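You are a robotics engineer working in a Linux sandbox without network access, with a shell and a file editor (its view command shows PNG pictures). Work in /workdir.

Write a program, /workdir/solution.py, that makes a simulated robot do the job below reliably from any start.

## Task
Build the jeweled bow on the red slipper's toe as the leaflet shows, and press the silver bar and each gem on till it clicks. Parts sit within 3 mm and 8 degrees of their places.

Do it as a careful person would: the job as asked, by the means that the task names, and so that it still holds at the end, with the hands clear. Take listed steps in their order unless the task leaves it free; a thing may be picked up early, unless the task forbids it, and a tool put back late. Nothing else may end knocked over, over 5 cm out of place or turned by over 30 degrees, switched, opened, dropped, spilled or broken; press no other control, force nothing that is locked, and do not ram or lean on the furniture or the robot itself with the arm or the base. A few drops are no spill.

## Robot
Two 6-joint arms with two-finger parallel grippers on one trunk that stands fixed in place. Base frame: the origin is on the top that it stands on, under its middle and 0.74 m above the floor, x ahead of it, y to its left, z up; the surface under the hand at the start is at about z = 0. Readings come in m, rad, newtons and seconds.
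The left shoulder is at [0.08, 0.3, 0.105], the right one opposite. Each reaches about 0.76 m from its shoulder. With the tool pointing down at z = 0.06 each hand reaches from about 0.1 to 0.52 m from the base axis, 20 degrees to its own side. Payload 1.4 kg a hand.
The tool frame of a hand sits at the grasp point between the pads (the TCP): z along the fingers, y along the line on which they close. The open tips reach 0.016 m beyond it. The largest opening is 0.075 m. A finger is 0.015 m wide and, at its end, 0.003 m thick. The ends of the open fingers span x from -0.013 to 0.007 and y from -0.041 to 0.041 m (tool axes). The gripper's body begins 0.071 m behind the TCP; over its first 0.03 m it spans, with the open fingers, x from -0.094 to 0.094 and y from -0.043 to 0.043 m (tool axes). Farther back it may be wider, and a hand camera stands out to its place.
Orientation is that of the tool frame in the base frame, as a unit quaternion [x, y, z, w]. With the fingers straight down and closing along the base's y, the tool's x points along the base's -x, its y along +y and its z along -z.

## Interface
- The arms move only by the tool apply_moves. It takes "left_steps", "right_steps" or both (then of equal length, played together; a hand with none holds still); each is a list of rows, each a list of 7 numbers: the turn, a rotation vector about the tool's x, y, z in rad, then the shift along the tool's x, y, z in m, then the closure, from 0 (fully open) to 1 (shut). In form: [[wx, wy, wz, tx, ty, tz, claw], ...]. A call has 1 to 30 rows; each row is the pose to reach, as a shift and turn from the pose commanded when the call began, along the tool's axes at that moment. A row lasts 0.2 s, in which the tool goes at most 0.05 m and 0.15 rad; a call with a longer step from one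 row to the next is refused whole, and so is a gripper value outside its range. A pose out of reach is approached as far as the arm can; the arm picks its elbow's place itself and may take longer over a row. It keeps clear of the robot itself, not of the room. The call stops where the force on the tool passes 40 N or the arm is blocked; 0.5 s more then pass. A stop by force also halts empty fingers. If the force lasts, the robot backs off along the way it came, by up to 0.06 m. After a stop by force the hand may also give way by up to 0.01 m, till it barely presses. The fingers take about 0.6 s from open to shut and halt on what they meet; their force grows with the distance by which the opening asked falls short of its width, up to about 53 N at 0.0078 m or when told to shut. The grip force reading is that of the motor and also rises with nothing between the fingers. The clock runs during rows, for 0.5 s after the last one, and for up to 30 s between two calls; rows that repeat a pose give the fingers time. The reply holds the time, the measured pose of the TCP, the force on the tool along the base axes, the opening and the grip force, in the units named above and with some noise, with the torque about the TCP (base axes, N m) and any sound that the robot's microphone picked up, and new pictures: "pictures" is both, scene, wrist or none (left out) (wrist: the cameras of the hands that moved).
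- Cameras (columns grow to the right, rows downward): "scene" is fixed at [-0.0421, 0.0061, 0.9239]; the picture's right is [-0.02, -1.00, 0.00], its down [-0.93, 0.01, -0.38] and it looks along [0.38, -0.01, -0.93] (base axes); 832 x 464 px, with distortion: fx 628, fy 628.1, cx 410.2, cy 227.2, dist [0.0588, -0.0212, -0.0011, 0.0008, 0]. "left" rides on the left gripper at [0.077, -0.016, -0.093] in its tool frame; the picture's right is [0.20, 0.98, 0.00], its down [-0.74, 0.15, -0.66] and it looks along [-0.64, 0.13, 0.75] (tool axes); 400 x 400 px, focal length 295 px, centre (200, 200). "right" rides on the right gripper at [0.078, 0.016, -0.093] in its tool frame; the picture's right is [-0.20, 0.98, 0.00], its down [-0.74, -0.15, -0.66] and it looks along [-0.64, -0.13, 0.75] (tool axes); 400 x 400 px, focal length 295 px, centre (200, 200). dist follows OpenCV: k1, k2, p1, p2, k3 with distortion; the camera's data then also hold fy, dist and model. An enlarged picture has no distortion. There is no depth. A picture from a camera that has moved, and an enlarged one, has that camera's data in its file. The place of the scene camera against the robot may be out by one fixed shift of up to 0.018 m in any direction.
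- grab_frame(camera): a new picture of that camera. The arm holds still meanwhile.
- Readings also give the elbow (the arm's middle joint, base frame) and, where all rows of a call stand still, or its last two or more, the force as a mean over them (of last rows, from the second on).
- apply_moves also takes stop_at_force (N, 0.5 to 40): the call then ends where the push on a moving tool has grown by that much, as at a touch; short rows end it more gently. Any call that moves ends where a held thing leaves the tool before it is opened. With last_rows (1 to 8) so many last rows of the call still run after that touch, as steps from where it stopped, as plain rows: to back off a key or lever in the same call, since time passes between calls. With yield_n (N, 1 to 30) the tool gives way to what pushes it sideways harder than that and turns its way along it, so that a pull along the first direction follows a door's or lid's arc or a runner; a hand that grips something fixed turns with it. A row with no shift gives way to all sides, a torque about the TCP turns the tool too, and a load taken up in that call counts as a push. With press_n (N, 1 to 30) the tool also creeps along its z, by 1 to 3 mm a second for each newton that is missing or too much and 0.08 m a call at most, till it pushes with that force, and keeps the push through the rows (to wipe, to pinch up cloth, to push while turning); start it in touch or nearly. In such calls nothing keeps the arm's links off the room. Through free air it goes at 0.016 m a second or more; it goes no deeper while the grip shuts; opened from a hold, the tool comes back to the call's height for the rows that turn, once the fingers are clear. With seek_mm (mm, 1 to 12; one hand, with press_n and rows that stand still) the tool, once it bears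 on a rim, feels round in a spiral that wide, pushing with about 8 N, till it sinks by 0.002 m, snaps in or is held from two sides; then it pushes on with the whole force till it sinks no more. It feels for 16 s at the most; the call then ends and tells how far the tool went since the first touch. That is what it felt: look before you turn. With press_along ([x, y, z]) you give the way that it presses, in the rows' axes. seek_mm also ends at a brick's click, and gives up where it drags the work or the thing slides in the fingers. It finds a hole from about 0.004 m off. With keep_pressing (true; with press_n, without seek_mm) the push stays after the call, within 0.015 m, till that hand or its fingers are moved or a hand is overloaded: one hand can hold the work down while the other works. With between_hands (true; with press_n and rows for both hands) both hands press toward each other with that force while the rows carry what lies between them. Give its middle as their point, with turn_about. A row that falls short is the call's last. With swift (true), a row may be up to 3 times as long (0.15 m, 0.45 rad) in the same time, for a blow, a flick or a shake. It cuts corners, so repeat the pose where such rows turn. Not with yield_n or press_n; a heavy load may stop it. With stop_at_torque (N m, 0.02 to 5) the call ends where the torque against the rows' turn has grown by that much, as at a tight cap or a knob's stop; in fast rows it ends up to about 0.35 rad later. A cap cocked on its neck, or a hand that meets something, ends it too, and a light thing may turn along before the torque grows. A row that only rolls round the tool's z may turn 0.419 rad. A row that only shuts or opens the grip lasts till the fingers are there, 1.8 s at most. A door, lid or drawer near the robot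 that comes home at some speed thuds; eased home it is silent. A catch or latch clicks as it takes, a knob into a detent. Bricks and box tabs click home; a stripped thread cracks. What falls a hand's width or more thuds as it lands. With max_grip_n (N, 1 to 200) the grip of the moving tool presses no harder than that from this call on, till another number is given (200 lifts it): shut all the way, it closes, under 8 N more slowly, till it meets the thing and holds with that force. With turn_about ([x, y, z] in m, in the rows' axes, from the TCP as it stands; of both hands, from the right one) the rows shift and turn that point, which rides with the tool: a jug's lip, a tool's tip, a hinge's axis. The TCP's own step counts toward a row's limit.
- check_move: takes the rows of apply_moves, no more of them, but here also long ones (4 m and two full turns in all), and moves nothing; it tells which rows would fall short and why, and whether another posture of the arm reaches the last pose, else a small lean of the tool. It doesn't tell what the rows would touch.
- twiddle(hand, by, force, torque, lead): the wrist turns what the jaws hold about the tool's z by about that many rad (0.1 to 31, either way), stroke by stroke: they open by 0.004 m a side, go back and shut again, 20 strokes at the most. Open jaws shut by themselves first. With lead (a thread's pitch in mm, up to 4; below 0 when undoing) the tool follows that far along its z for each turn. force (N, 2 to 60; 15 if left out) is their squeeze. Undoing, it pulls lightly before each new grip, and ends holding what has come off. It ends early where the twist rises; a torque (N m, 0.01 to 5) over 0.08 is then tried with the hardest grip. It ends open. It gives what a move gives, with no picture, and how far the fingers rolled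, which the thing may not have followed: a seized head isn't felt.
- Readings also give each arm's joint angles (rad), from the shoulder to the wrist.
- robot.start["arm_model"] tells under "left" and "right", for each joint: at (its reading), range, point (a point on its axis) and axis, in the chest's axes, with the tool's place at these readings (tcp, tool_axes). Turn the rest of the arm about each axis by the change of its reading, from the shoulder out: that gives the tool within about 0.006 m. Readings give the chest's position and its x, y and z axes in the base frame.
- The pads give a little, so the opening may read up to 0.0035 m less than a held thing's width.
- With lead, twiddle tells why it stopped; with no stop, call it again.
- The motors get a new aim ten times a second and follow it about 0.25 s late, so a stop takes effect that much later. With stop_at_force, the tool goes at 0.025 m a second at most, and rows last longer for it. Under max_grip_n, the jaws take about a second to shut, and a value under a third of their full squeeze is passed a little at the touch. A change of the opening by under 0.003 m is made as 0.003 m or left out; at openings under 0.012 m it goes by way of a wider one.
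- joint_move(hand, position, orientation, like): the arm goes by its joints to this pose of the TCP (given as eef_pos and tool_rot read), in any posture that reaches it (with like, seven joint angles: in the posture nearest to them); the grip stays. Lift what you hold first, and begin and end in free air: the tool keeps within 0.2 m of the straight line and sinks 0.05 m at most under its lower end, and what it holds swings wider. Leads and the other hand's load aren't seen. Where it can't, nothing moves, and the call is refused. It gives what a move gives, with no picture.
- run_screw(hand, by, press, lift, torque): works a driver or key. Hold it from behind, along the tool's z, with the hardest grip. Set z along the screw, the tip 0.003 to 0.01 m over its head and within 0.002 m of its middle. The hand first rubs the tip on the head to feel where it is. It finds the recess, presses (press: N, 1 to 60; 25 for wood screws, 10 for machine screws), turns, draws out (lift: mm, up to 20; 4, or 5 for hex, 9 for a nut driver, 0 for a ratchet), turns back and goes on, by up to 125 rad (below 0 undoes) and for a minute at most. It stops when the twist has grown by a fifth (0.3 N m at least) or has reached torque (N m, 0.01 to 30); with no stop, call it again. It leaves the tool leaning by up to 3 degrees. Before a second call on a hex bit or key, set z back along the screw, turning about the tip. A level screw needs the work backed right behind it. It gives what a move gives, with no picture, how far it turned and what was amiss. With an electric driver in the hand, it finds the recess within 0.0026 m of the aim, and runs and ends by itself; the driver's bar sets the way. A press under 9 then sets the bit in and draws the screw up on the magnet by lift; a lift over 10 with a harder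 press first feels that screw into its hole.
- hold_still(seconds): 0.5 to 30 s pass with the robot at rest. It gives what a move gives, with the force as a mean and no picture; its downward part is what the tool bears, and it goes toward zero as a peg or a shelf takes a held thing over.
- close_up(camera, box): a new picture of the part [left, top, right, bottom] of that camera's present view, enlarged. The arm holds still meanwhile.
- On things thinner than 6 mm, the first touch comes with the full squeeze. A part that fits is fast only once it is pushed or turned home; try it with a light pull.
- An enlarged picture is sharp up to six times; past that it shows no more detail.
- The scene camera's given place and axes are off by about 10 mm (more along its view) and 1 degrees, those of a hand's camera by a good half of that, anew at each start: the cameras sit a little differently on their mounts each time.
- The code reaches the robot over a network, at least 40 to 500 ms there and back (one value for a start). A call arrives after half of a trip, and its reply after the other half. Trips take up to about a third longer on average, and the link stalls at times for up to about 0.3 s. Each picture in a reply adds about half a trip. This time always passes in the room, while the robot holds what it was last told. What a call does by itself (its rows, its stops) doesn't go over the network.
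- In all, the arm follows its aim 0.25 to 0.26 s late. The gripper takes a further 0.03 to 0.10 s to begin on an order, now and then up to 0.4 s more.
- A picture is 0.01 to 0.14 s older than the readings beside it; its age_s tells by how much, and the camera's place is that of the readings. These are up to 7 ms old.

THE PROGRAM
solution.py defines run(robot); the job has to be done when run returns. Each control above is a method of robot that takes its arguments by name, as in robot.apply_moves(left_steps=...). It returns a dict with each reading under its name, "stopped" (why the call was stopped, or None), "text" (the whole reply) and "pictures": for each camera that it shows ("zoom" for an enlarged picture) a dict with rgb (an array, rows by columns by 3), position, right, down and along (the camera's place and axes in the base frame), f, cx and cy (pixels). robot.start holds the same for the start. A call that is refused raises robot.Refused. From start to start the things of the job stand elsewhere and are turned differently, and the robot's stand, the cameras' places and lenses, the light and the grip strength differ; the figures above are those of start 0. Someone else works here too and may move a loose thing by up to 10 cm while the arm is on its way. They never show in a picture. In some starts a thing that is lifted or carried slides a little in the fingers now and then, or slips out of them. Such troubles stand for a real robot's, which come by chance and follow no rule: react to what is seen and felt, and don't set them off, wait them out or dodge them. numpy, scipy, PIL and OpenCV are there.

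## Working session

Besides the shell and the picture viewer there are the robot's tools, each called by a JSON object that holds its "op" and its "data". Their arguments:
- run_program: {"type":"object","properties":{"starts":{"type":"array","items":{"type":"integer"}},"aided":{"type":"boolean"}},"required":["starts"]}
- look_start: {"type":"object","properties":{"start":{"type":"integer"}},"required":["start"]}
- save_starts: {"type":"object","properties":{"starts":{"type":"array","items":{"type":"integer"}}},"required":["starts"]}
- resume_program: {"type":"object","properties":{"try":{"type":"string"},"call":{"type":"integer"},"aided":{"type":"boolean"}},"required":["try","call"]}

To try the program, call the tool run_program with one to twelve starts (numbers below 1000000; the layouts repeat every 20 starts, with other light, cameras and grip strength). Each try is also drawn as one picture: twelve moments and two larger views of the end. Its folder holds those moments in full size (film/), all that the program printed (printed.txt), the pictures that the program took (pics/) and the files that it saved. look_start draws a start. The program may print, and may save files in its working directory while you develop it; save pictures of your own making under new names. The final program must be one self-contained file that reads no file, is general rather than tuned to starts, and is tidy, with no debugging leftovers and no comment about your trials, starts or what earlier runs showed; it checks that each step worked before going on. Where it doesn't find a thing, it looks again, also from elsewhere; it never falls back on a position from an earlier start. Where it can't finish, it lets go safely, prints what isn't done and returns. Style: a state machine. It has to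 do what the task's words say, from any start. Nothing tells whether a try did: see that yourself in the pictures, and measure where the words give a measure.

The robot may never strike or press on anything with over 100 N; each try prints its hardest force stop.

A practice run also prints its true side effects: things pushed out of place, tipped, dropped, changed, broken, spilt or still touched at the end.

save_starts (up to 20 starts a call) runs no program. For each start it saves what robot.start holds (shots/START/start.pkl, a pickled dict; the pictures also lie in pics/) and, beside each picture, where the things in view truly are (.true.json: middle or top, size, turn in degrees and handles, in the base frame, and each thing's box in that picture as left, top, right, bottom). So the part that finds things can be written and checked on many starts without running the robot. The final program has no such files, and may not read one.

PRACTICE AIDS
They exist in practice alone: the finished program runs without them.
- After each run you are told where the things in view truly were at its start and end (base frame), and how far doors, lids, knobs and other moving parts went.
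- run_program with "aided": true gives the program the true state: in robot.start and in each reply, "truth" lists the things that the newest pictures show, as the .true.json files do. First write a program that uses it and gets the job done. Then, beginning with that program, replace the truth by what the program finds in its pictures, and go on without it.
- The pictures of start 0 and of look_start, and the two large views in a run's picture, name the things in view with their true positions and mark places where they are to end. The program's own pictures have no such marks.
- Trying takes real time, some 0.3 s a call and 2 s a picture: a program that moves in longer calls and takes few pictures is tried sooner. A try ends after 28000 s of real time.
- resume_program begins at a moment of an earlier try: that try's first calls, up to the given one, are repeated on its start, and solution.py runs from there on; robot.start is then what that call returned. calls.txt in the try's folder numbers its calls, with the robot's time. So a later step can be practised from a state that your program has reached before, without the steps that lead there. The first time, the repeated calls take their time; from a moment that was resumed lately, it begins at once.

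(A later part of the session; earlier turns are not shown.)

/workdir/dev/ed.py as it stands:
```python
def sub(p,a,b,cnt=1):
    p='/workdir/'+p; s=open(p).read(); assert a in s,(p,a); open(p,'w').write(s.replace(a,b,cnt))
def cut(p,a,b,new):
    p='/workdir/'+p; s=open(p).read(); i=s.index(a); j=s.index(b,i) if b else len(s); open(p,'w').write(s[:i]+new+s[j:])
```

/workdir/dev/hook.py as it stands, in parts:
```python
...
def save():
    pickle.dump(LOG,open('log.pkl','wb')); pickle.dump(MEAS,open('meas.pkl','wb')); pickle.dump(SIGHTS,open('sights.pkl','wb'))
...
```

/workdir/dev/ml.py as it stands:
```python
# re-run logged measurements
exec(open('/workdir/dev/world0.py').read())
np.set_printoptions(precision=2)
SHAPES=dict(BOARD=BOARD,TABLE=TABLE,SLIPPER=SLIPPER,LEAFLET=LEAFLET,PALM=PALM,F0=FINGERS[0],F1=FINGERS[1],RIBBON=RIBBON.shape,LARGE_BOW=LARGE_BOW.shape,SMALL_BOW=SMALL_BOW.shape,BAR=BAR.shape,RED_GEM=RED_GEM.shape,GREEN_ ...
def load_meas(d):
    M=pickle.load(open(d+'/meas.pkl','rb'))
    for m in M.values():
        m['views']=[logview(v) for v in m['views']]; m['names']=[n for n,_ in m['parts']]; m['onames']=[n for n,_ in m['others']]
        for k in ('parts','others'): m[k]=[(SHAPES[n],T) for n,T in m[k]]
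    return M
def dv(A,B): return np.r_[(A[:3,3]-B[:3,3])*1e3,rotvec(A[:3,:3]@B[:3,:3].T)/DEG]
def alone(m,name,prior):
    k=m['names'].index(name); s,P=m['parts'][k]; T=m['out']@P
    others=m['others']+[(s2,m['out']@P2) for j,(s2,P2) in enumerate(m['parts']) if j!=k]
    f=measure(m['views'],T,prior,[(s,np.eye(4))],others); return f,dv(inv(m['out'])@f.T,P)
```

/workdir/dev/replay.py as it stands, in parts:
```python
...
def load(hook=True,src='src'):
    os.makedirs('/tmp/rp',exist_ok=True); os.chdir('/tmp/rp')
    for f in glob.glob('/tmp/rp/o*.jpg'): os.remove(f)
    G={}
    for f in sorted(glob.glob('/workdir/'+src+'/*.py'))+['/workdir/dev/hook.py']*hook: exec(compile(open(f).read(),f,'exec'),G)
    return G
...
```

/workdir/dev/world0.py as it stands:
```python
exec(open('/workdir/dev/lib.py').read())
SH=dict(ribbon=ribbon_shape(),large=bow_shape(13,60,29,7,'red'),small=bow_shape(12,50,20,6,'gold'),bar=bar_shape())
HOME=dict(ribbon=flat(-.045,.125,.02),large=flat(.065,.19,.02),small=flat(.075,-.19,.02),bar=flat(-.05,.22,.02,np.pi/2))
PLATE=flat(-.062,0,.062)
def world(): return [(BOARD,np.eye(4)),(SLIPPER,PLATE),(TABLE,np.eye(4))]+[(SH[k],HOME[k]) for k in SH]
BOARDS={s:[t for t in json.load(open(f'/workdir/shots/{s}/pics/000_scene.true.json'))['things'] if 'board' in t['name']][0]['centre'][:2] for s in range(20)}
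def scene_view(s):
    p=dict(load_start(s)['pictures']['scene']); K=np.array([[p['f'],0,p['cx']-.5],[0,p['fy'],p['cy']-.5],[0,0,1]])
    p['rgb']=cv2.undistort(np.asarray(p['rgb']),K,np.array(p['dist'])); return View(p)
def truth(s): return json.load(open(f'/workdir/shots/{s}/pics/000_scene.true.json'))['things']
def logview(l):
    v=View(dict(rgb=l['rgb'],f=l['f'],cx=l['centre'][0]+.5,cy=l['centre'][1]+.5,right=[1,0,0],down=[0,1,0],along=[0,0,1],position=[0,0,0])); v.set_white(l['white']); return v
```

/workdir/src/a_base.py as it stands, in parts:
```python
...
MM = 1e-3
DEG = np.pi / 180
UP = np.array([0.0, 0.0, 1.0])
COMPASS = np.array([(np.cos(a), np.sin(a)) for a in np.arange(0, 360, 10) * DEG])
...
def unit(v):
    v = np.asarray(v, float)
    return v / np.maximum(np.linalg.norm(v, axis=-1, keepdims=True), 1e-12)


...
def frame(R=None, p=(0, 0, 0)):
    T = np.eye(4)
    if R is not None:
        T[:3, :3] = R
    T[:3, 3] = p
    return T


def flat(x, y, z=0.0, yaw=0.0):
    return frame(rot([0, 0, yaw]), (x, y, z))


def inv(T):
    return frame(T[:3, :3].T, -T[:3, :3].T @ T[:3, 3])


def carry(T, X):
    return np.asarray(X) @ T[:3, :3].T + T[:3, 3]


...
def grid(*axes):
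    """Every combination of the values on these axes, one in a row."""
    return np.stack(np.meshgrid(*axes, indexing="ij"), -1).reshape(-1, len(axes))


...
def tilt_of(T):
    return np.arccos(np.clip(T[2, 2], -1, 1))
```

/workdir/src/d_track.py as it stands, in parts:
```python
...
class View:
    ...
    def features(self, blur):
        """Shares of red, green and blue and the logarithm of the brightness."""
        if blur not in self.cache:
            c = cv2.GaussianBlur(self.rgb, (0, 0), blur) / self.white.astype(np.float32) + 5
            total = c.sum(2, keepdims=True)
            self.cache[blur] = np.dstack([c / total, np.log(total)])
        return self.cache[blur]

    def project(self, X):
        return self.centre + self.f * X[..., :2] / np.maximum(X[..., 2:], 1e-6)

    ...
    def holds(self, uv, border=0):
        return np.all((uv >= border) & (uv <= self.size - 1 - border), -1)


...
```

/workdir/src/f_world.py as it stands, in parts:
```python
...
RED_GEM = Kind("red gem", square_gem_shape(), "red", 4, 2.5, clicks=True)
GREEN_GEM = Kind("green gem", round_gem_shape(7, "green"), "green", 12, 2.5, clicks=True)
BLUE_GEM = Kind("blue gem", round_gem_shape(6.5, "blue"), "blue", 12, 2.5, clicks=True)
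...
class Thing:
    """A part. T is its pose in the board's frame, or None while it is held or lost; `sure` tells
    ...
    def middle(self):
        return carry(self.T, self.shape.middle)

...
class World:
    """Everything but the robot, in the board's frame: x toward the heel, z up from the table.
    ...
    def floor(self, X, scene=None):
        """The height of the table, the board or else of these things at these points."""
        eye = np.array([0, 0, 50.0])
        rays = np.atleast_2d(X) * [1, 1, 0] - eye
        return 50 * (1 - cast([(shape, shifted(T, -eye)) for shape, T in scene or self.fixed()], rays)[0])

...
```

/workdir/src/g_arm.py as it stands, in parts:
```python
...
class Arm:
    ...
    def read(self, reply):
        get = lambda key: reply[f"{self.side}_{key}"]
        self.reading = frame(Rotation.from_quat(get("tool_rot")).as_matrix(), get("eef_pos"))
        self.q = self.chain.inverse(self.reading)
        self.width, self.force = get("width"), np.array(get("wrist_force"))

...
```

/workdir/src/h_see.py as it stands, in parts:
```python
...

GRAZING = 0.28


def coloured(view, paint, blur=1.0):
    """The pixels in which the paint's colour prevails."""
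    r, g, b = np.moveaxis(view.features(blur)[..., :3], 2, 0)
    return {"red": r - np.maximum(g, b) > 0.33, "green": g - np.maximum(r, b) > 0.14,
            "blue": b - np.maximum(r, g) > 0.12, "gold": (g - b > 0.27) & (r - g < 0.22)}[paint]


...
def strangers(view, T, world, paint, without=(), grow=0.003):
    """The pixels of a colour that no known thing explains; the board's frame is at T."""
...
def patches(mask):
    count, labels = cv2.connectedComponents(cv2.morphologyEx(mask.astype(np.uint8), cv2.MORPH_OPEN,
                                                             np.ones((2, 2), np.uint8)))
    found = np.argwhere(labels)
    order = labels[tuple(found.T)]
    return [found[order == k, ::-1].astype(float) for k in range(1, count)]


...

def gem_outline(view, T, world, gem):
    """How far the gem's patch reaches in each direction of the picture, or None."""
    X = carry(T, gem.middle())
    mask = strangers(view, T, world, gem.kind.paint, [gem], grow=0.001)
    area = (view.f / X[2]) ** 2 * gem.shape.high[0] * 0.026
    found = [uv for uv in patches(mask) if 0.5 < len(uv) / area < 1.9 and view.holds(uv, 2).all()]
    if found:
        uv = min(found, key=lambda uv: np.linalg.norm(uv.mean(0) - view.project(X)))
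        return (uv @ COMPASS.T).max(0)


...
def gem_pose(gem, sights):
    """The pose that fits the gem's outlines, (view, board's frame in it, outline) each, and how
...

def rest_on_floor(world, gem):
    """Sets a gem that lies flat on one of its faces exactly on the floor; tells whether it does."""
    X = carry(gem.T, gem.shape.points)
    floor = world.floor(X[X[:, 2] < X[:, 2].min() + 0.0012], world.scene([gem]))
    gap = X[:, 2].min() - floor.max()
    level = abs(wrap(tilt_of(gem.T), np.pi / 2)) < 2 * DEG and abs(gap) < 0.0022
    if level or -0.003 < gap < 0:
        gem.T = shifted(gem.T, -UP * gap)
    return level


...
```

```bash
cd /workdir && python3 - <<'EOF'
import pickle
L=pickle.load(open('runs/018_start4/log.pkl','rb'))
for e in L[75:77]:
    print(e['n'],e['call'],e['reply'].get('truth'))
EOF
cat > dev/t14.py <<'EOF'
# gem_pose on logged sights, against the truth
import sys
exec(open('/workdir/dev/ml.py').read())
KINDS={k.name:k for k in (RED_GEM,GREEN_GEM,BLUE_GEM)}
def truths(d):
    L=pickle.load(open(d+'/log.pkl','rb')); st=pickle.load(open(d+'/start.pkl','rb')) if os.path.exists(d+'/start.pkl') else {}
    allt=[st.get('truth',[])]+[e['reply'].get('truth') or [] for e in L]
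    b=[t for T in allt for t in T if 'board' in t['name']][0]['centre']
    return allt,np.array([b[0],b[1],0])
def cases(d):
    TR,b=truths(d)
    for s in pickle.load(open(d+'/sights.pkl','rb')):
        g=Thing(KINDS[s['kind']],s['T']); S=[(logview(v),T,r) for v,T,r in s['sights']]
        c=[t for k in (0,1) for t in TR[s['n']-k] if 'gem' in t['name']]
        if c:
            t=min(c,key=lambda t:np.linalg.norm(np.array(t['centre'])-b-g.middle())); yield s['n'],g,S,np.array(t['centre'])-b,t
import os
if __name__=='__main__':
  for d in sys.argv[1:]:
    for n,g,S,X,t in cases(d):
        e=unit(inv(S[-1][1])[:3,3]-g.middle()); T,miss=gem_pose(g,S)
        print(n,g.kind.name[:5],len(S),'view %2.0f'%(np.arccos(e[2])/DEG),'true',(X*1e3).round(),t.get('tilt'),'est tilt %3.0f miss %.2f'%(tilt_of(T)/DEG,miss),((carry(T,g.shape.middle)-X)*1e3).round(1))
EOF
python3 dev/t14.py runs/018_start4
```

```text
76 apply_moves [{'name': 'ribbon tail piece', 'centre': [0.277, 0.309, 0.064], 'size': [0.08, 0.064, 0.005], 'yaw': -90.0, 'tilt': 0, 'foot_top_z': [0.062, 0.067]}, {'name': 'large bow', 'centre': [0.297, 0.309, 0.07], 'size': [0.12, 0.058, 0.007], 'yaw': -89.0, 'tilt': 0, 'foot_top_z': [0.067, 0.074]}, {'name': 'small bow', 'centre': [0.297, 0.309, 0.077], 'size': [0.1, 0.04, 0.006], 'yaw': -90.0, 'tilt': 0, 'foot_top_z': [0.074, 0.08]}, {'name': 'setting bar', 'centre': [0.297, 0.309, 0.085], 'size': [0.092, 0.02, 0.008], 'yaw': -90.0, 'tilt': 0, 'foot_top_z': [0.08, 0.089]}, {'name': 'square gem', 'centre': [0.496, 0.146, 0.006], 'size': [0.016, 0.016, 0.012], 'yaw': 159.0, 'tilt': 180, 'foot_top_z': [0.0, 0.013]}, {'name': 'round gem', 'centre': [0.231, 0.13, 0.006], 'size': [0.014, 0.014, 0.012], 'yaw': 45.0, 'tilt': 0, 'foot_top_z': [0.0, 0.013]}, {'name': 'round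 gem', 'centre': [0.363, 0.036, 0.018], 'size': [0.014, 0.014, 0.012], 'yaw': -132.0, 'tilt': 0, 'foot_top_z': [0.012, 0.025]}, {'name': 'round gem', 'centre': [0.421, 0.044, 0.018], 'size': [0.013, 0.013, 0.012], 'yaw': 162.0, 'tilt': 0, 'foot_top_z': [0.012, 0.025]}, {'name': 'round gem', 'centre': [0.404, 0.39, 0.018], 'size': [0.013, 0.013, 0.012], 'yaw': -85.0, 'tilt': 0, 'foot_top_z': [0.012, 0.025]}, {'name': 'bow leaflet', 'centre': [0.61, 0.31, 0.133], 'size': [0.42, 0.193, 0.265], 'yaw': -90.0, 'tilt': 0, 'foot_top_z': [0.0, 0.265]}, {'name': 'bow work board', 'centre': [0.36, 0.31, 0.014], 'size': [0.56, 0.24, 0.028], 'yaw': -90.0, 'tilt': 0, 'foot_top_z': [0.0, 0.028]}, {'name': 'flat glitter slipper', 'centre': [0.359, 0.31, 0.048], 'size': [0.082, 0.227, 0.072], 'yaw': -90.0, 'tilt': 0, 'foot_top_z': [0.012, 0.084]}]
77 close_up [{'name': 'ribbon tail piece', 'centre': [0.277, 0.309, 0.064], 'size': [0.08, 0.064, 0.005], 'yaw': -90.0, 'tilt': 0, 'foot_top_z': [0.062, 0.067]}, {'name': 'large bow', 'centre': [0.297, 0.309, 0.07], 'size': [0.12, 0.058, 0.007], 'yaw': -89.0, 'tilt': 0, 'foot_top_z': [0.067, 0.074]}, {'name': 'small bow', 'centre': [0.297, 0.309, 0.077], 'size': [0.1, 0.04, 0.006], 'yaw': -90.0, 'tilt': 0, 'foot_top_z': [0.074, 0.08]}, {'name': 'setting bar', 'centre': [0.297, 0.309, 0.085], 'size': [0.092, 0.02, 0.008], 'yaw': -90.0, 'tilt': 0, 'foot_top_z': [0.08, 0.089]}, {'name': 'square gem', 'centre': [0.496, 0.146, 0.006], 'size': [0.016, 0.016, 0.012], 'yaw': 159.0, 'tilt': 180, 'foot_top_z': [0.0, 0.013]}, {'name': 'round gem', 'centre': [0.231, 0.13, 0.006], 'size': [0.014, 0.014, 0.012], 'yaw': 45.0, 'tilt': 0, 'foot_top_z': [0.0, 0.013]}, {'name': 'round gem', 'centre': [0.363, 0.036, 0.018], 'size': [0.014, 0.014, 0.012], 'yaw': -132.0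, 'tilt': 0, 'foot_top_z': [0.012, 0.025]}, {'name': 'round gem', 'centre': [0.421, 0.044, 0.018], 'size': [0.013, 0.013, 0.012], 'yaw': 162.0, 'tilt': 0, 'foot_top_z': [0.012, 0.025]}, {'name': 'round gem', 'centre': [0.404, 0.39, 0.018], 'size': [0.013, 0.013, 0.012], 'yaw': -85.0, 'tilt': 0, 'foot_top_z': [0.012, 0.025]}, {'name': 'bow leaflet', 'centre': [0.61, 0.31, 0.133], 'size': [0.42, 0.193, 0.265], 'yaw': -90.0, 'tilt': 0, 'foot_top_z': [0.0, 0.265]}, {'name': 'bow work board', 'centre': [0.36, 0.31, 0.014], 'size': [0.56, 0.24, 0.028], 'yaw': -90.0, 'tilt': 0, 'foot_top_z': [0.0, 0.028]}, {'name': 'flat glitter slipper', 'centre': [0.359, 0.31, 0.048], 'size': [0.082, 0.227, 0.072], 'yaw': -90.0, 'tilt': 0, 'foot_top_z': [0.012, 0.084]}]
77 red g 1 view 33 true [ 136. -164.    6.] 180 est tilt   0 miss 0.06 [-0.5 -3.2  0. ]
79 red g 1 view 49 true [ 136. -164.    6.] 180 est tilt 172 miss 0.20 [1.6 0.  0. ]
81 red g 2 view 59 true [ 136. -164.    6.] 180 est tilt 165 miss 0.31 [-0.8  0.3  2.1]
81 red g 1 view 59 true [ 136. -164.    6.] 180 est tilt  60 miss 0.30 [1.6 0.4 2.1]
83 red g 2 view 58 true [ 136. -164.    6.] 180 est tilt  15 miss 0.31 [0.6 0.2 3. ]
83 red g 1 view 57 true [ 136. -164.    6.] 180 est tilt  15 miss 0.25 [0.2 0.1 3. ]
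85 red g 2 view 40 true [ 136. -164.    6.] 180 est tilt   0 miss 0.26 [-0.1 -0.5  3. ]
96 red g 1 view 34 true [ -30. -155.   21.] 180 est tilt 142 miss 0.25 [ 1.4 -3.4 -0.1]
98 red g 2 view 33 true [ -30. -155.   21.] 180 est tilt   0 miss 0.29 [-0.6 -1.   5.1]
100 red g 3 view 25 true [ -30. -155.   21.] 180 est tilt   0 miss 0.24 [-1.1 -0.8  5.3]
110 red g 1 view 30 true [ -29. -155.   21.] 180 est tilt 142 miss 0.26 [ 1.4 -3.8 -0.1]
112 red g 2 view 33 true [ -29. -155.   21.] 180 est tilt   0 miss 0.29 [-0.5 -1.4  5.3]
114 red g 1 view 36 true [ -29. -155.   21.] 180 est tilt  30 miss 0.30 [ 2.8 -3.9 -0.1]
116 red g 1 view 35 true [ -29. -155.   21.] 180 est tilt   0 miss 0.05 [ 2.  -0.1 -0.1]
118 red g 2 view 39 true [ -29. -155.   21.] 180 est tilt   0 miss 0.07 [ 0.4 -0.1  2.1]
133 red g 1 view 33 true [ -32. -152.   21.] 180 est tilt   0 miss 0.05 [ 1.2 -2.  -0.1]
135 red g 2 view 16 true [ -32. -152.   21.] 180 est tilt   0 miss 0.06 [ 0.6 -0.2  2.8]
137 red g 3 view 65 true [ -32. -152.   21.] 180 est tilt 180 miss 0.07 [0.4 0.1 0.5]
140 red g 3 view  8 true [ -32. -152.   21.] 180 est tilt 180 miss 0.06 [0.4 0.  0.5]
151 red g 1 view 33 true [ -31. -157.   23.] 90 est tilt  90 miss 0.16 [-0.5  1.  -2.1]
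153 red g 2 view 33 true [ -31. -157.   23.] 90 est tilt  90 miss 0.17 [-0.5 -0.5  0.2]
155 red g 3 view 31 true [ -31. -157.   23.] 90 est tilt  90 miss 0.17 [-0.4 -0.5  0.1]
165 red g 1 view 33 true [ -31. -154.   23.] 90 est tilt  90 miss 0.11 [ 1.8 -0.4 -2.1]
167 red g 2 view 34 true [ -31. -154.   23.] 90 est tilt  90 miss 0.10 [ 0.5 -0.2  0.1]
169 red g 1 view 65 true [ -31. -154.   23.] 90 est tilt  90 miss 0.07 [ 5.1 -1.2 -2.1]
180 red g 1 view 32 true [ -33. -154.   21.] 0 est tilt   0 miss 0.06 [ 0.2 -1.1 -0.1]
182 red g 2 view 31 true [ -33. -154.   21.] 0 est tilt   0 miss 0.07 [ 0.3 -0.6  0.6]
198 green 1 view 33 true [-129. -180.    6.] 0 est tilt 165 miss 0.14 [0.8 0.4 0. ]
200 green 2 view 33 true [-129. -180.    6.] 0 est tilt   0 miss 0.17 [ 0.2 -0.1  0.9]
203 green 3 view 23 true [-129. -180.    6.] 0 est tilt   0 miss 0.19 [ 0.2 -0.2  0.9]
287 green 1 view 32 true [   3. -274.   18.] 0 est tilt   0 miss 0.06 [ 0.4  0.4 -0.4]
289 green 2 view 32 true [   3. -274.   18.] 0 est tilt   0 miss 0.08 [ 0.5  0.7 -0.9]
354 blue  1 view 33 true [  61. -266.   18.] 0 est tilt   0 miss 0.08 [-0.2 -0.4 -0.4]
356 blue  2 view 31 true [  61. -266.   18.] 0 est tilt   0 miss 0.08 [0.1 0.3 0.7]
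412 blue  1 view 37 true [-69. 136.  18.] 92 est tilt  90 miss 0.11 [ 0.3  1.3 -0.4]
414 blue  2 view 32 true [-69. 136.  18.] 92 est tilt  90 miss 0.27 [-0.3  0.7  1.6]
416 blue  3 view 65 true [-69. 136.  18.] 92 est tilt  90 miss 0.26 [-0.4  1.2  0.7]
422 blue  3 view 33 true [-69. 133.  18.] 90 est tilt  90 miss 0.26 [-0.6  3.3  1.5]
424 blue  3 view 33 true [-69. 133.  18.] 90 est tilt  90 miss 0.17 [ 0.6  2.4 -0.2]
426 blue  3 view 32 true [-69. 133.  18.] 90 est tilt  90 miss 0.11 [0.5 1.1 0.4]
436 blue  1 view 32 true [ -50. -175.   21.] 90 est tilt  90 miss 0.07 [ 0.3  0.4 -0.1]
438 blue  2 view 33 true [ -50. -175.   21.] 90 est tilt  90 miss 0.08 [0.4 0.3 0.2]
440 blue  3 view 65 true [ -50. -175.   21.] 90 est tilt  90 miss 0.09 [0.4 0.3 0.2]
451 blue  1 view 32 true [ -52. -175.   21.] 0 est tilt   0 miss 0.04 [ 0.9  0.8 -0.1]
453 blue  2 view 31 true [ -52. -175.   21.] 0 est tilt   0 miss 0.06 [ 0.8  0.5 -0.2]
471 blue  1 view 30 true [44. 80. 18.] 0 est tilt   0 miss 0.09 [-0.1  0.1 -0.4]
473 blue  2 view 32 true [44. 80. 18.] 0 est tilt   0 miss 0.08 [-0.   0.  -0.1]
```

```bash
cd /workdir && cat > dev/t15.py <<'EOF'
import sys
exec(open('/workdir/dev/t14.py').read().split("if __name__")[0])
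from PIL import Image
want=[int(a) for a in sys.argv[2].split(',')]; ims=[]; done=set()
for n,g,S,X,t in cases(sys.argv[1]):
    if n in want and n not in done:
        done.add(n); v,T,r=S[-1]; im=np.clip(v.rgb,0,255).astype(np.uint8).copy()
        m=coloured(v,g.kind.paint).astype(np.uint8); cs,_=cv2.findContours(m,cv2.RETR_LIST,cv2.CHAIN_APPROX_NONE); cv2.drawContours(im,cs,-1,(255,255,0),1)
        im=im[50:350,50:350].copy(); cv2.putText(im,'%d t%s'%(n,t['tilt']),(5,20),0,.6,(255,255,255),2); ims.append(im)
while len(ims)%6: ims.append(0*ims[0])
Image.fromarray(np.vstack([np.hstack(ims[i:i+6]) for i in range(0,len(ims),6)])).save('/workdir/v.png')
EOF
python3 dev/t15.py runs/018_start4 77,79,81,83,85,96,98,110,116,133,135,137,151,165,180,198,200,203,412,414,416,422,436,451
```

```text
(no output)
```

View /workdir/v.png

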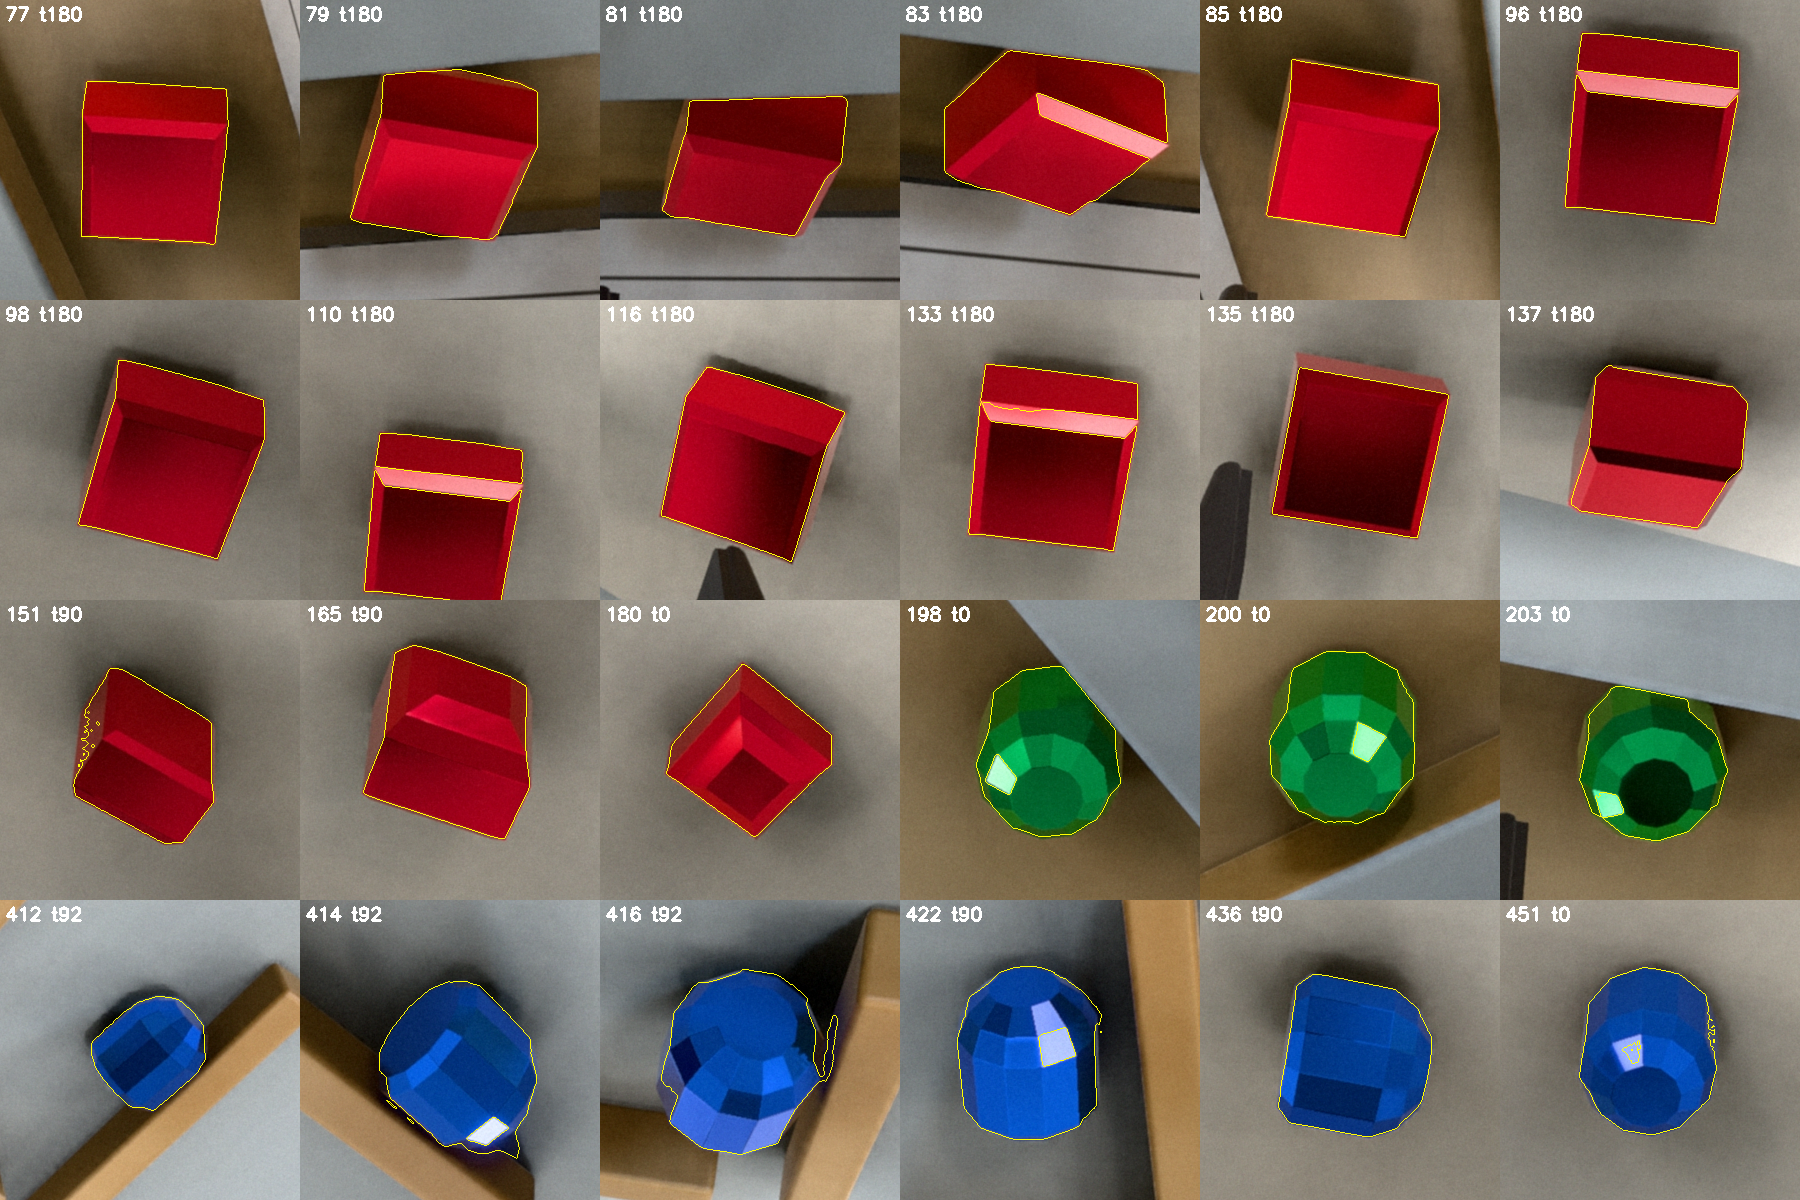

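```bash
cd /workdir && python3 - <<'EOF'
exec(open('/workdir/dev/ed.py').read())
cut('src/h_see.py',"def gem_outline(","def rest_on_floor(",'''class Sight:
    """A gem's patch `uv` in a picture, in which the board's frame is at T: how far it reaches in each
    direction, and points on the edges between its facets with their normals."""

    def __init__(self, view, T, uv, scale):
        self.view, self.T, self.scale, self.reach = view, T, scale, (uv @ COMPASS.T).max(0)
        inside = cv2.fillConvexPoly(np.zeros(view.rgb.shape[:2], np.uint8), cv2.convexHull(uv.astype(np.int32)), 1)
        inside = cv2.distanceTransform(inside, cv2.DIST_L2, 3) > 0.6 * scale
        dy, dx = np.gradient(view.features(0.16 * scale)[..., 3])
        grain = np.median(np.hypot(dx, dy)[inside]) + 1e-5
        edges = cv2.Canny(*(np.int16(np.clip(20 * d / grain, -2e4, 2e4)) for d in (dx, dy)), 40, 70, L2gradient=True)
        rows, columns = np.nonzero((edges > 0) & inside)
        some = np.random.default_rng(0).permutation(len(rows))[:120]
        self.points = np.c_[columns, rows][some].astype(float)
        self.normals = unit(np.c_[dx[rows, columns], dy[rows, columns]][some])

    def outline_misses(self, shape, middle, turns):
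        """For each turn of the shape about its middle: the shift in mm that fits it best to the patch,
        and how far off it is then. Facets that are seen aslant lose their colour."""
        corners_of = np.abs(shape.planes[:, :3] @ shape.points.T + shape.planes[:, 3:]) < 1e-6
        shown = (unit(inv(self.T)[:3, 3] - middle) @ turns @ shape.planes[:, :3].T > 0.28) @ corners_of
        uv = self.view.project(carry(self.T, middle + (shape.points - shape.middle) @ turns.transpose(0, 2, 1)))
        misses = (self.reach - (uv @ COMPASS.T - 1e3 * ~shown[..., None]).max(1)) / self.scale
        free = np.c_[COMPASS, np.ones(len(COMPASS))]
        shifts = misses @ np.linalg.pinv(free).T
        return shifts[:, :2], np.log1p(((misses - shifts @ free.T) / 0.35) ** 2).mean(1)

    def facet_misses(self, shape, middle, turns, shifts):
        """For each turn and shift, the share of the edges in the picture that the shape lacks."""
        ends = self.view.project(carry(self.T, middle + np.einsum("tij,eaj->teai", turns, shape.ends - shape.middle)))
        facing = np.einsum("ti,efi->tef", unit(inv(self.T)[:3, 3] - middle) @ turns, shape.faces).min(2) > 0
        run = (ends[:, :, 1] - ends[:, :, 0]) / self.scale
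        along, half = unit(run), np.linalg.norm(run, axis=2)[..., None] / 2
        centre, points = ends.mean(2) / self.scale + shifts[:, None], self.points.T / self.scale
        aside, beyond = (np.abs(d @ points - np.sum(d * centre, 2)[..., None]) for d in (along[..., ::-1] * [1, -1], along))
        gaps = aside ** 2 + np.maximum(beyond - half, 0) ** 2 + (1.2 * along @ self.normals.T) ** 2
        gaps = np.where(facing[..., None], gaps, 9).min(1)
        return np.sum(gaps / (gaps + 0.35 ** 2), 1) / (len(self.points) + 10)


def gem_sight(view, T, world, gem):
    """The sight of a gem that lies near its supposed place, or None."""
    X = carry(T, gem.middle())
    scale = MM * view.f / X[2]
    mask = strangers(view, T, world, gem.kind.paint, [gem], grow=0.001).astype(np.uint8)
    disc = lambda mm: cv2.getStructuringElement(cv2.MORPH_ELLIPSE, (2 * int(mm * scale / 2) + 1,) * 2)
    mask = cv2.morphologyEx(cv2.morphologyEx(mask, cv2.MORPH_OPEN, disc(0.5)), cv2.MORPH_CLOSE, disc(3))
    area = scale ** 2 * gem.shape.high[0] / MM * 26
    found = [uv for uv in patches(mask) if 0.5 < len(uv) / area < 1.9 and view.holds(uv, 2).all()]
    if found:
        return Sight(view, T, min(found, key=lambda uv: np.linalg.norm(uv.mean(0) - view.project(X))), scale)


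def gem_turns(kind):
    """Ways in which a gem may be turned, their tilts in degrees, and how unlikely each is to last."""
    period, facets = 360 / kind.turns, np.arange(0, 90, 10) if kind is RED_GEM else [0, 15]
    angles = [grid([0], [0, 180], np.arange(0, period, 2.5)), grid(np.arange(0, 360, 3), [90], [period / 2 % 45])]
    angles += [grid(np.linspace(0, 360, int(44 * np.sin(t * DEG)) + 1, endpoint=False), [t], facets)
               for t in np.arange(7.5, 180, 7.5)]
    unlikely = 0.1 * np.repeat(np.arange(len(angles)) > 1, [len(a) for a in angles])
    angles = np.vstack(angles)
    return Rotation.from_euler("ZYZ", angles, degrees=True).as_matrix(), angles[:, 1], unlikely


def gem_pose(world, gem, sights):
    """The pose that fits the sights of a gem best, and how badly: about 0.3 for a good fit."""
    shape, middle, scene = gem.shape, gem.middle(), world.scene([gem])
    turns, tilts, cost = gem_turns(gem.kind)
    for _ in range(2):
        shifts, misses = zip(*(sight.outline_misses(shape, middle, turns) for sight in sights))
        rough = cost + 0.6 * np.mean(misses, 0)
        keep = np.concatenate([np.flatnonzero(tilts == t)[np.argsort(rough[tilts == t])[:12 if t % 90 else 30]]
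                               for t in np.unique(tilts)])
        turns, tilts, cost, shifts = turns[keep], tilts[keep], cost[keep], np.array(shifts)[:, keep]
        total = rough[keep] + np.mean([s.facet_misses(shape, middle, turns, d) for s, d in zip(sights, shifts)], 0)
        best = total.argmin()
        X = middle + (shape.points - shape.middle) @ turns[best].T
        foot = X[X[:, 2] < X[:, 2].min() + 0.0012].mean(0)
        rows, pulls = [0.2 * UP], [0.2 * (world.floor(foot, scene)[0] - X[:, 2].min())]
        for sight, shift in zip(sights, shifts[:, best]):
            X = carry(sight.T, middle)
            rows += list(np.c_[np.eye(2), -X[:2] / X[2]] @ sight.T[:3, :3])
            pulls += list(shift * MM)
        middle = middle + np.linalg.lstsq(np.array(rows), np.array(pulls), rcond=None)[0]
    return frame(turns[best], middle - turns[best] @ shape.middle), total[best]


''')
sub('src/h_see.py',"GRAZING = 0.28\n\n\n","")
sub('src/h_see.py',"    return frame(turns[best], middle - turns[best] @ shape.middle), total[best]","    DBG[:]=[tilts,total]\n    return frame(turns[best], middle - turns[best] @ shape.middle), total[best]")
EOF
cat > dev/t14.py <<'EOF'
# gem_pose on logged sights, against the truth
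import sys,os,time
exec(open('/workdir/dev/ml.py').read())
DBG=[]
KINDS={k.name:k for k in (RED_GEM,GREEN_GEM,BLUE_GEM)}
def truths(d):
    L=pickle.load(open(d+'/log.pkl','rb')); st=pickle.load(open(d+'/start.pkl','rb')) if os.path.exists(d+'/start.pkl') else {}
    allt=[st.get('truth',[])]+[e['reply'].get('truth') or [] for e in L]
    b=[t for T in allt for t in T if 'board' in t['name']][0]['centre']
    return allt,np.array([b[0],b[1],0])
def cases(d):
    TR,b=truths(d); done=set()
    for s in pickle.load(open(d+'/sights.pkl','rb')):
        if s['n'] in done: continue
        done.add(s['n'])
        g=Thing(KINDS[s['kind']],s['T']); S=[(logview(v),T,r) for v,T,r in s['sights']]
        c=[t for k in (0,1) for t in TR[s['n']-k] if 'gem' in t['name']]
        if c:
            t=min(c,key=lambda t:np.linalg.norm(np.array(t['centre'])-b-g.middle())); yield s['n'],g,S,np.array(t['centre'])-b,t
if __name__=='__main__':
  w=World(); w.things=[]; w.leaflet=flat(.17,0)
  for d in sys.argv[1:]:
    for n,g,S,X,t in cases(d):
        e=unit(inv(S[-1][1])[:3,3]-g.middle()); t0=time.time(); s=gem_sight(S[-1][0],S[-1][1],w,g)
        if not s: print(n,'no sight'); continue
        T,miss=gem_pose(w,g,[s]); tl,tot=DBG; k=np.abs(tl-tilt_of(T)/DEG)>25
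        print(n,g.kind.name[:3],'v%2.0f'%(np.arccos(e[2])/DEG),'true',t.get('tilt'),'est %.0f %.2f'%(tilt_of(T)/DEG,miss),'next %.0f +%.2f'%(tl[k][tot[k].argmin()],tot[k].min()-miss),len(s.points),((carry(T,g.shape.middle)-X)*1e3).round(1),'<<<<' if abs(tilt_of(T)/DEG-t['tilt'])>10 else '')
  print(time.time()-t0)
EOF
python3 dev/t14.py runs/018_start4 runs/017_start9
```

```text
77 red v33 true 180 est 180 0.35 next 0 +0.14 120 [ 0.3 -1.5  0.3] 
79 red v49 true 180 est 180 0.92 next 0 +0.00 120 [1.1 0.1 0.3] 
81 red v59 true 180 est 60 1.18 next 172 +0.01 120 [-2.3  1.2  4.5] <<<<
83 red v58 true 180 est 15 1.17 next 180 +0.02 120 [1.  0.3 2.5] <<<<
85 red v40 true 180 est 180 0.53 next 0 +0.14 120 [-0.3 -1.1  0.3] 
96 red v34 true 180 est 180 0.30 next 0 +0.16 120 [-0.1 -0.5  0.1] 
98 red v33 true 180 est 180 0.37 next 0 +0.15 120 [-0.2 -0.   0.1] 
100 red v25 true 180 est 180 0.13 next 0 +0.25 120 [-1.   0.   0.1] 
110 red v30 true 180 est 180 0.26 next 0 +0.20 120 [-0.  -0.9  0.1] 
112 red v33 true 180 est 180 0.32 next 0 +0.19 120 [-0.1 -0.2  0.1] 
114 red v36 true 180 est 180 0.30 next 0 +0.35 120 [ 0.  -0.5  0.1] 
116 red v35 true 180 est 180 0.57 next 0 +0.06 120 [-0.1 -0.2  0.1] 
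118 red v39 true 180 est 180 0.27 next 0 +0.23 120 [-0.  -0.3  0.1] 
133 red v33 true 180 est 180 0.17 next 0 +0.23 120 [ 0.6 -0.2  0.1] 
135 red v16 true 180 est 180 0.23 next 0 +0.10 120 [ 0.5 -0.1  0.1] 
137 red v65 true 180 est 180 0.42 next 0 +0.49 120 [0.7 0.6 0.1] 
140 red v 8 true 180 est 180 0.27 next 0 +0.13 120 [ 0.5 -0.3  0.1] 
151 red v33 true 90 est 90 0.26 next 38 +0.97 120 [-0.5 -0.4 -0.1] 
153 red v33 true 90 est 90 0.36 next 60 +1.12 120 [-0.2 -0.4 -0.1] 
155 red v31 true 90 est 90 0.48 next 120 +0.74 120 [-0.3 -0.6 -0.1] 
165 red v33 true 90 est 90 0.35 next 120 +0.84 120 [ 0.6 -0.1 -0.1] 
167 red v34 true 90 est 90 0.41 next 60 +1.23 120 [ 0.4 -0.3 -0.1] 
169 red v65 true 90 est 90 0.35 next 142 +0.71 120 [ 1.1  0.3 -0.1] 
180 red v32 true 0 est 0 0.29 next 180 +0.32 120 [ 0.2 -1.   0.1] 
182 red v31 true 0 est 0 0.45 next 180 +0.27 120 [ 0.5 -0.7  0.1] 
198 gre v33 true 0 est 0 0.65 next 180 +0.21 120 [-0.  -0.6  0.3] 
200 gre v33 true 0 est 0 0.21 next 180 +0.47 120 [ 0.5 -0.1  0.3] 
203 gre v23 true 0 est 0 0.66 next 180 +0.13 120 [-0.1 -0.4  0.3] 
287 gre v32 true 0 est 0 0.28 next 180 +0.50 120 [ 0.3  0.2 -0.1] 
289 gre v32 true 0 est 0 0.40 next 180 +0.36 120 [ 0.1  0.4 -0.1] 
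354 blu v33 true 0 est 0 0.26 next 180 +0.34 120 [-0.1 -0.2 -0.1] 
356 blu v31 true 0 est 0 0.24 next 180 +0.37 120 [ 0.2 -0.1 -0.1] 
412 blu v37 true 92 est 90 0.28 next 128 +0.69 120 [ 0.2  1.1 -0.1] 
414 blu v32 true 92 est 90 1.07 next 22 +0.24 120 [-1.2  2.1 -0.1] 
416 blu v65 true 92 est 90 0.71 next 22 +0.38 120 [ 0.9  1.3 -0.1] 
422 blu v33 true 90 est 90 0.42 next 180 +0.35 120 [ 0.9  1.1 -0.1] 
424 blu v33 true 90 est 90 0.28 next 52 +0.76 120 [ 0.5  1.5 -0.1] 
426 blu v32 true 90 est 90 0.29 next 60 +0.70 120 [ 0.4  1.4 -0.1] 
436 blu v32 true 90 est 90 0.30 next 60 +0.74 120 [0.2 0.2 0.2] 
438 blu v33 true 90 est 90 0.34 next 180 +0.55 120 [0.6 0.3 0.2] 
440 blu v65 true 90 est 90 0.25 next 38 +0.69 120 [0.6 0.4 0.2] 
451 blu v32 true 0 est 0 0.25 next 180 +0.43 120 [0.9 0.9 0.1] 
453 blu v31 true 0 est 0 0.37 next 180 +0.36 120 [0.7 0.6 0.1] 
471 blu v30 true 0 est 0 0.30 next 180 +0.32 120 [-0.1 -0.  -0.1] 
473 blu v32 true 0 est 0 0.33 next 180 +0.35 120 [ 0.1  0.1 -0.1] 
76 red v 6 true 0 est 0 0.37 next 180 +0.19 120 [ 0.5 -0.2  0.1] 
78 red v30 true 0 est 0 0.53 next 180 +0.23 120 [ 0.3 -0.3  0.1] 
94 gre v13 true 0 est 0 0.40 next 180 +0.15 120 [ 0.3 -0.9 -0.1] 
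97 gre v40 true 0 est 0 0.39 next 180 +0.37 120 [ 0.8 -0.7 -0.1] 
115 gre v 2 true 0 est 0 0.27 next 180 +0.36 120 [ 0.5 -0.2 -0.1] 
117 gre v29 true 0 est 0 0.46 next 180 +0.32 120 [ 0.1 -0.5 -0.1] 
133 blu v22 true 0 est 0 0.35 next 180 +0.30 120 [ 0.3  0.2 -0.1] 
135 blu v30 true 0 est 0 0.28 next 180 +0.42 120 [ 0.3  0.1 -0.1] 
152 blu v13 true 0 est 0 0.37 next 180 +0.19 120 [ 0.3 -0.5  0.1] 
155 blu v43 true 0 est 0 0.27 next 180 +0.46 120 [ 0.5 -0.2  0.1] 
157 blu v30 true 0 est 0 0.29 next 180 +0.44 120 [ 0.2 -0.4  0.1] 
173 blu v14 true 0 est 0 0.54 next 180 +0.36 120 [ 0.8 -0.9  0.1] 
176 blu v43 true 0 est 0 0.24 next 180 +0.48 120 [ 2.  -0.5  0.1] 
178 blu v31 true 0 est 0 0.44 next 180 +0.33 120 [ 0.7 -0.6  0.1] 
194 blu v14 true 0 est 0 0.49 next 180 +0.34 120 [ 0.7 -0.1  0.1] 
197 blu v43 true 0 est 0 0.28 next 180 +0.46 120 [1.8 0.1 0.1] 
199 blu v30 true 0 est 0 0.39 next 180 +0.34 120 [0.3 0.2 0.1] 
0.16337370872497559
```

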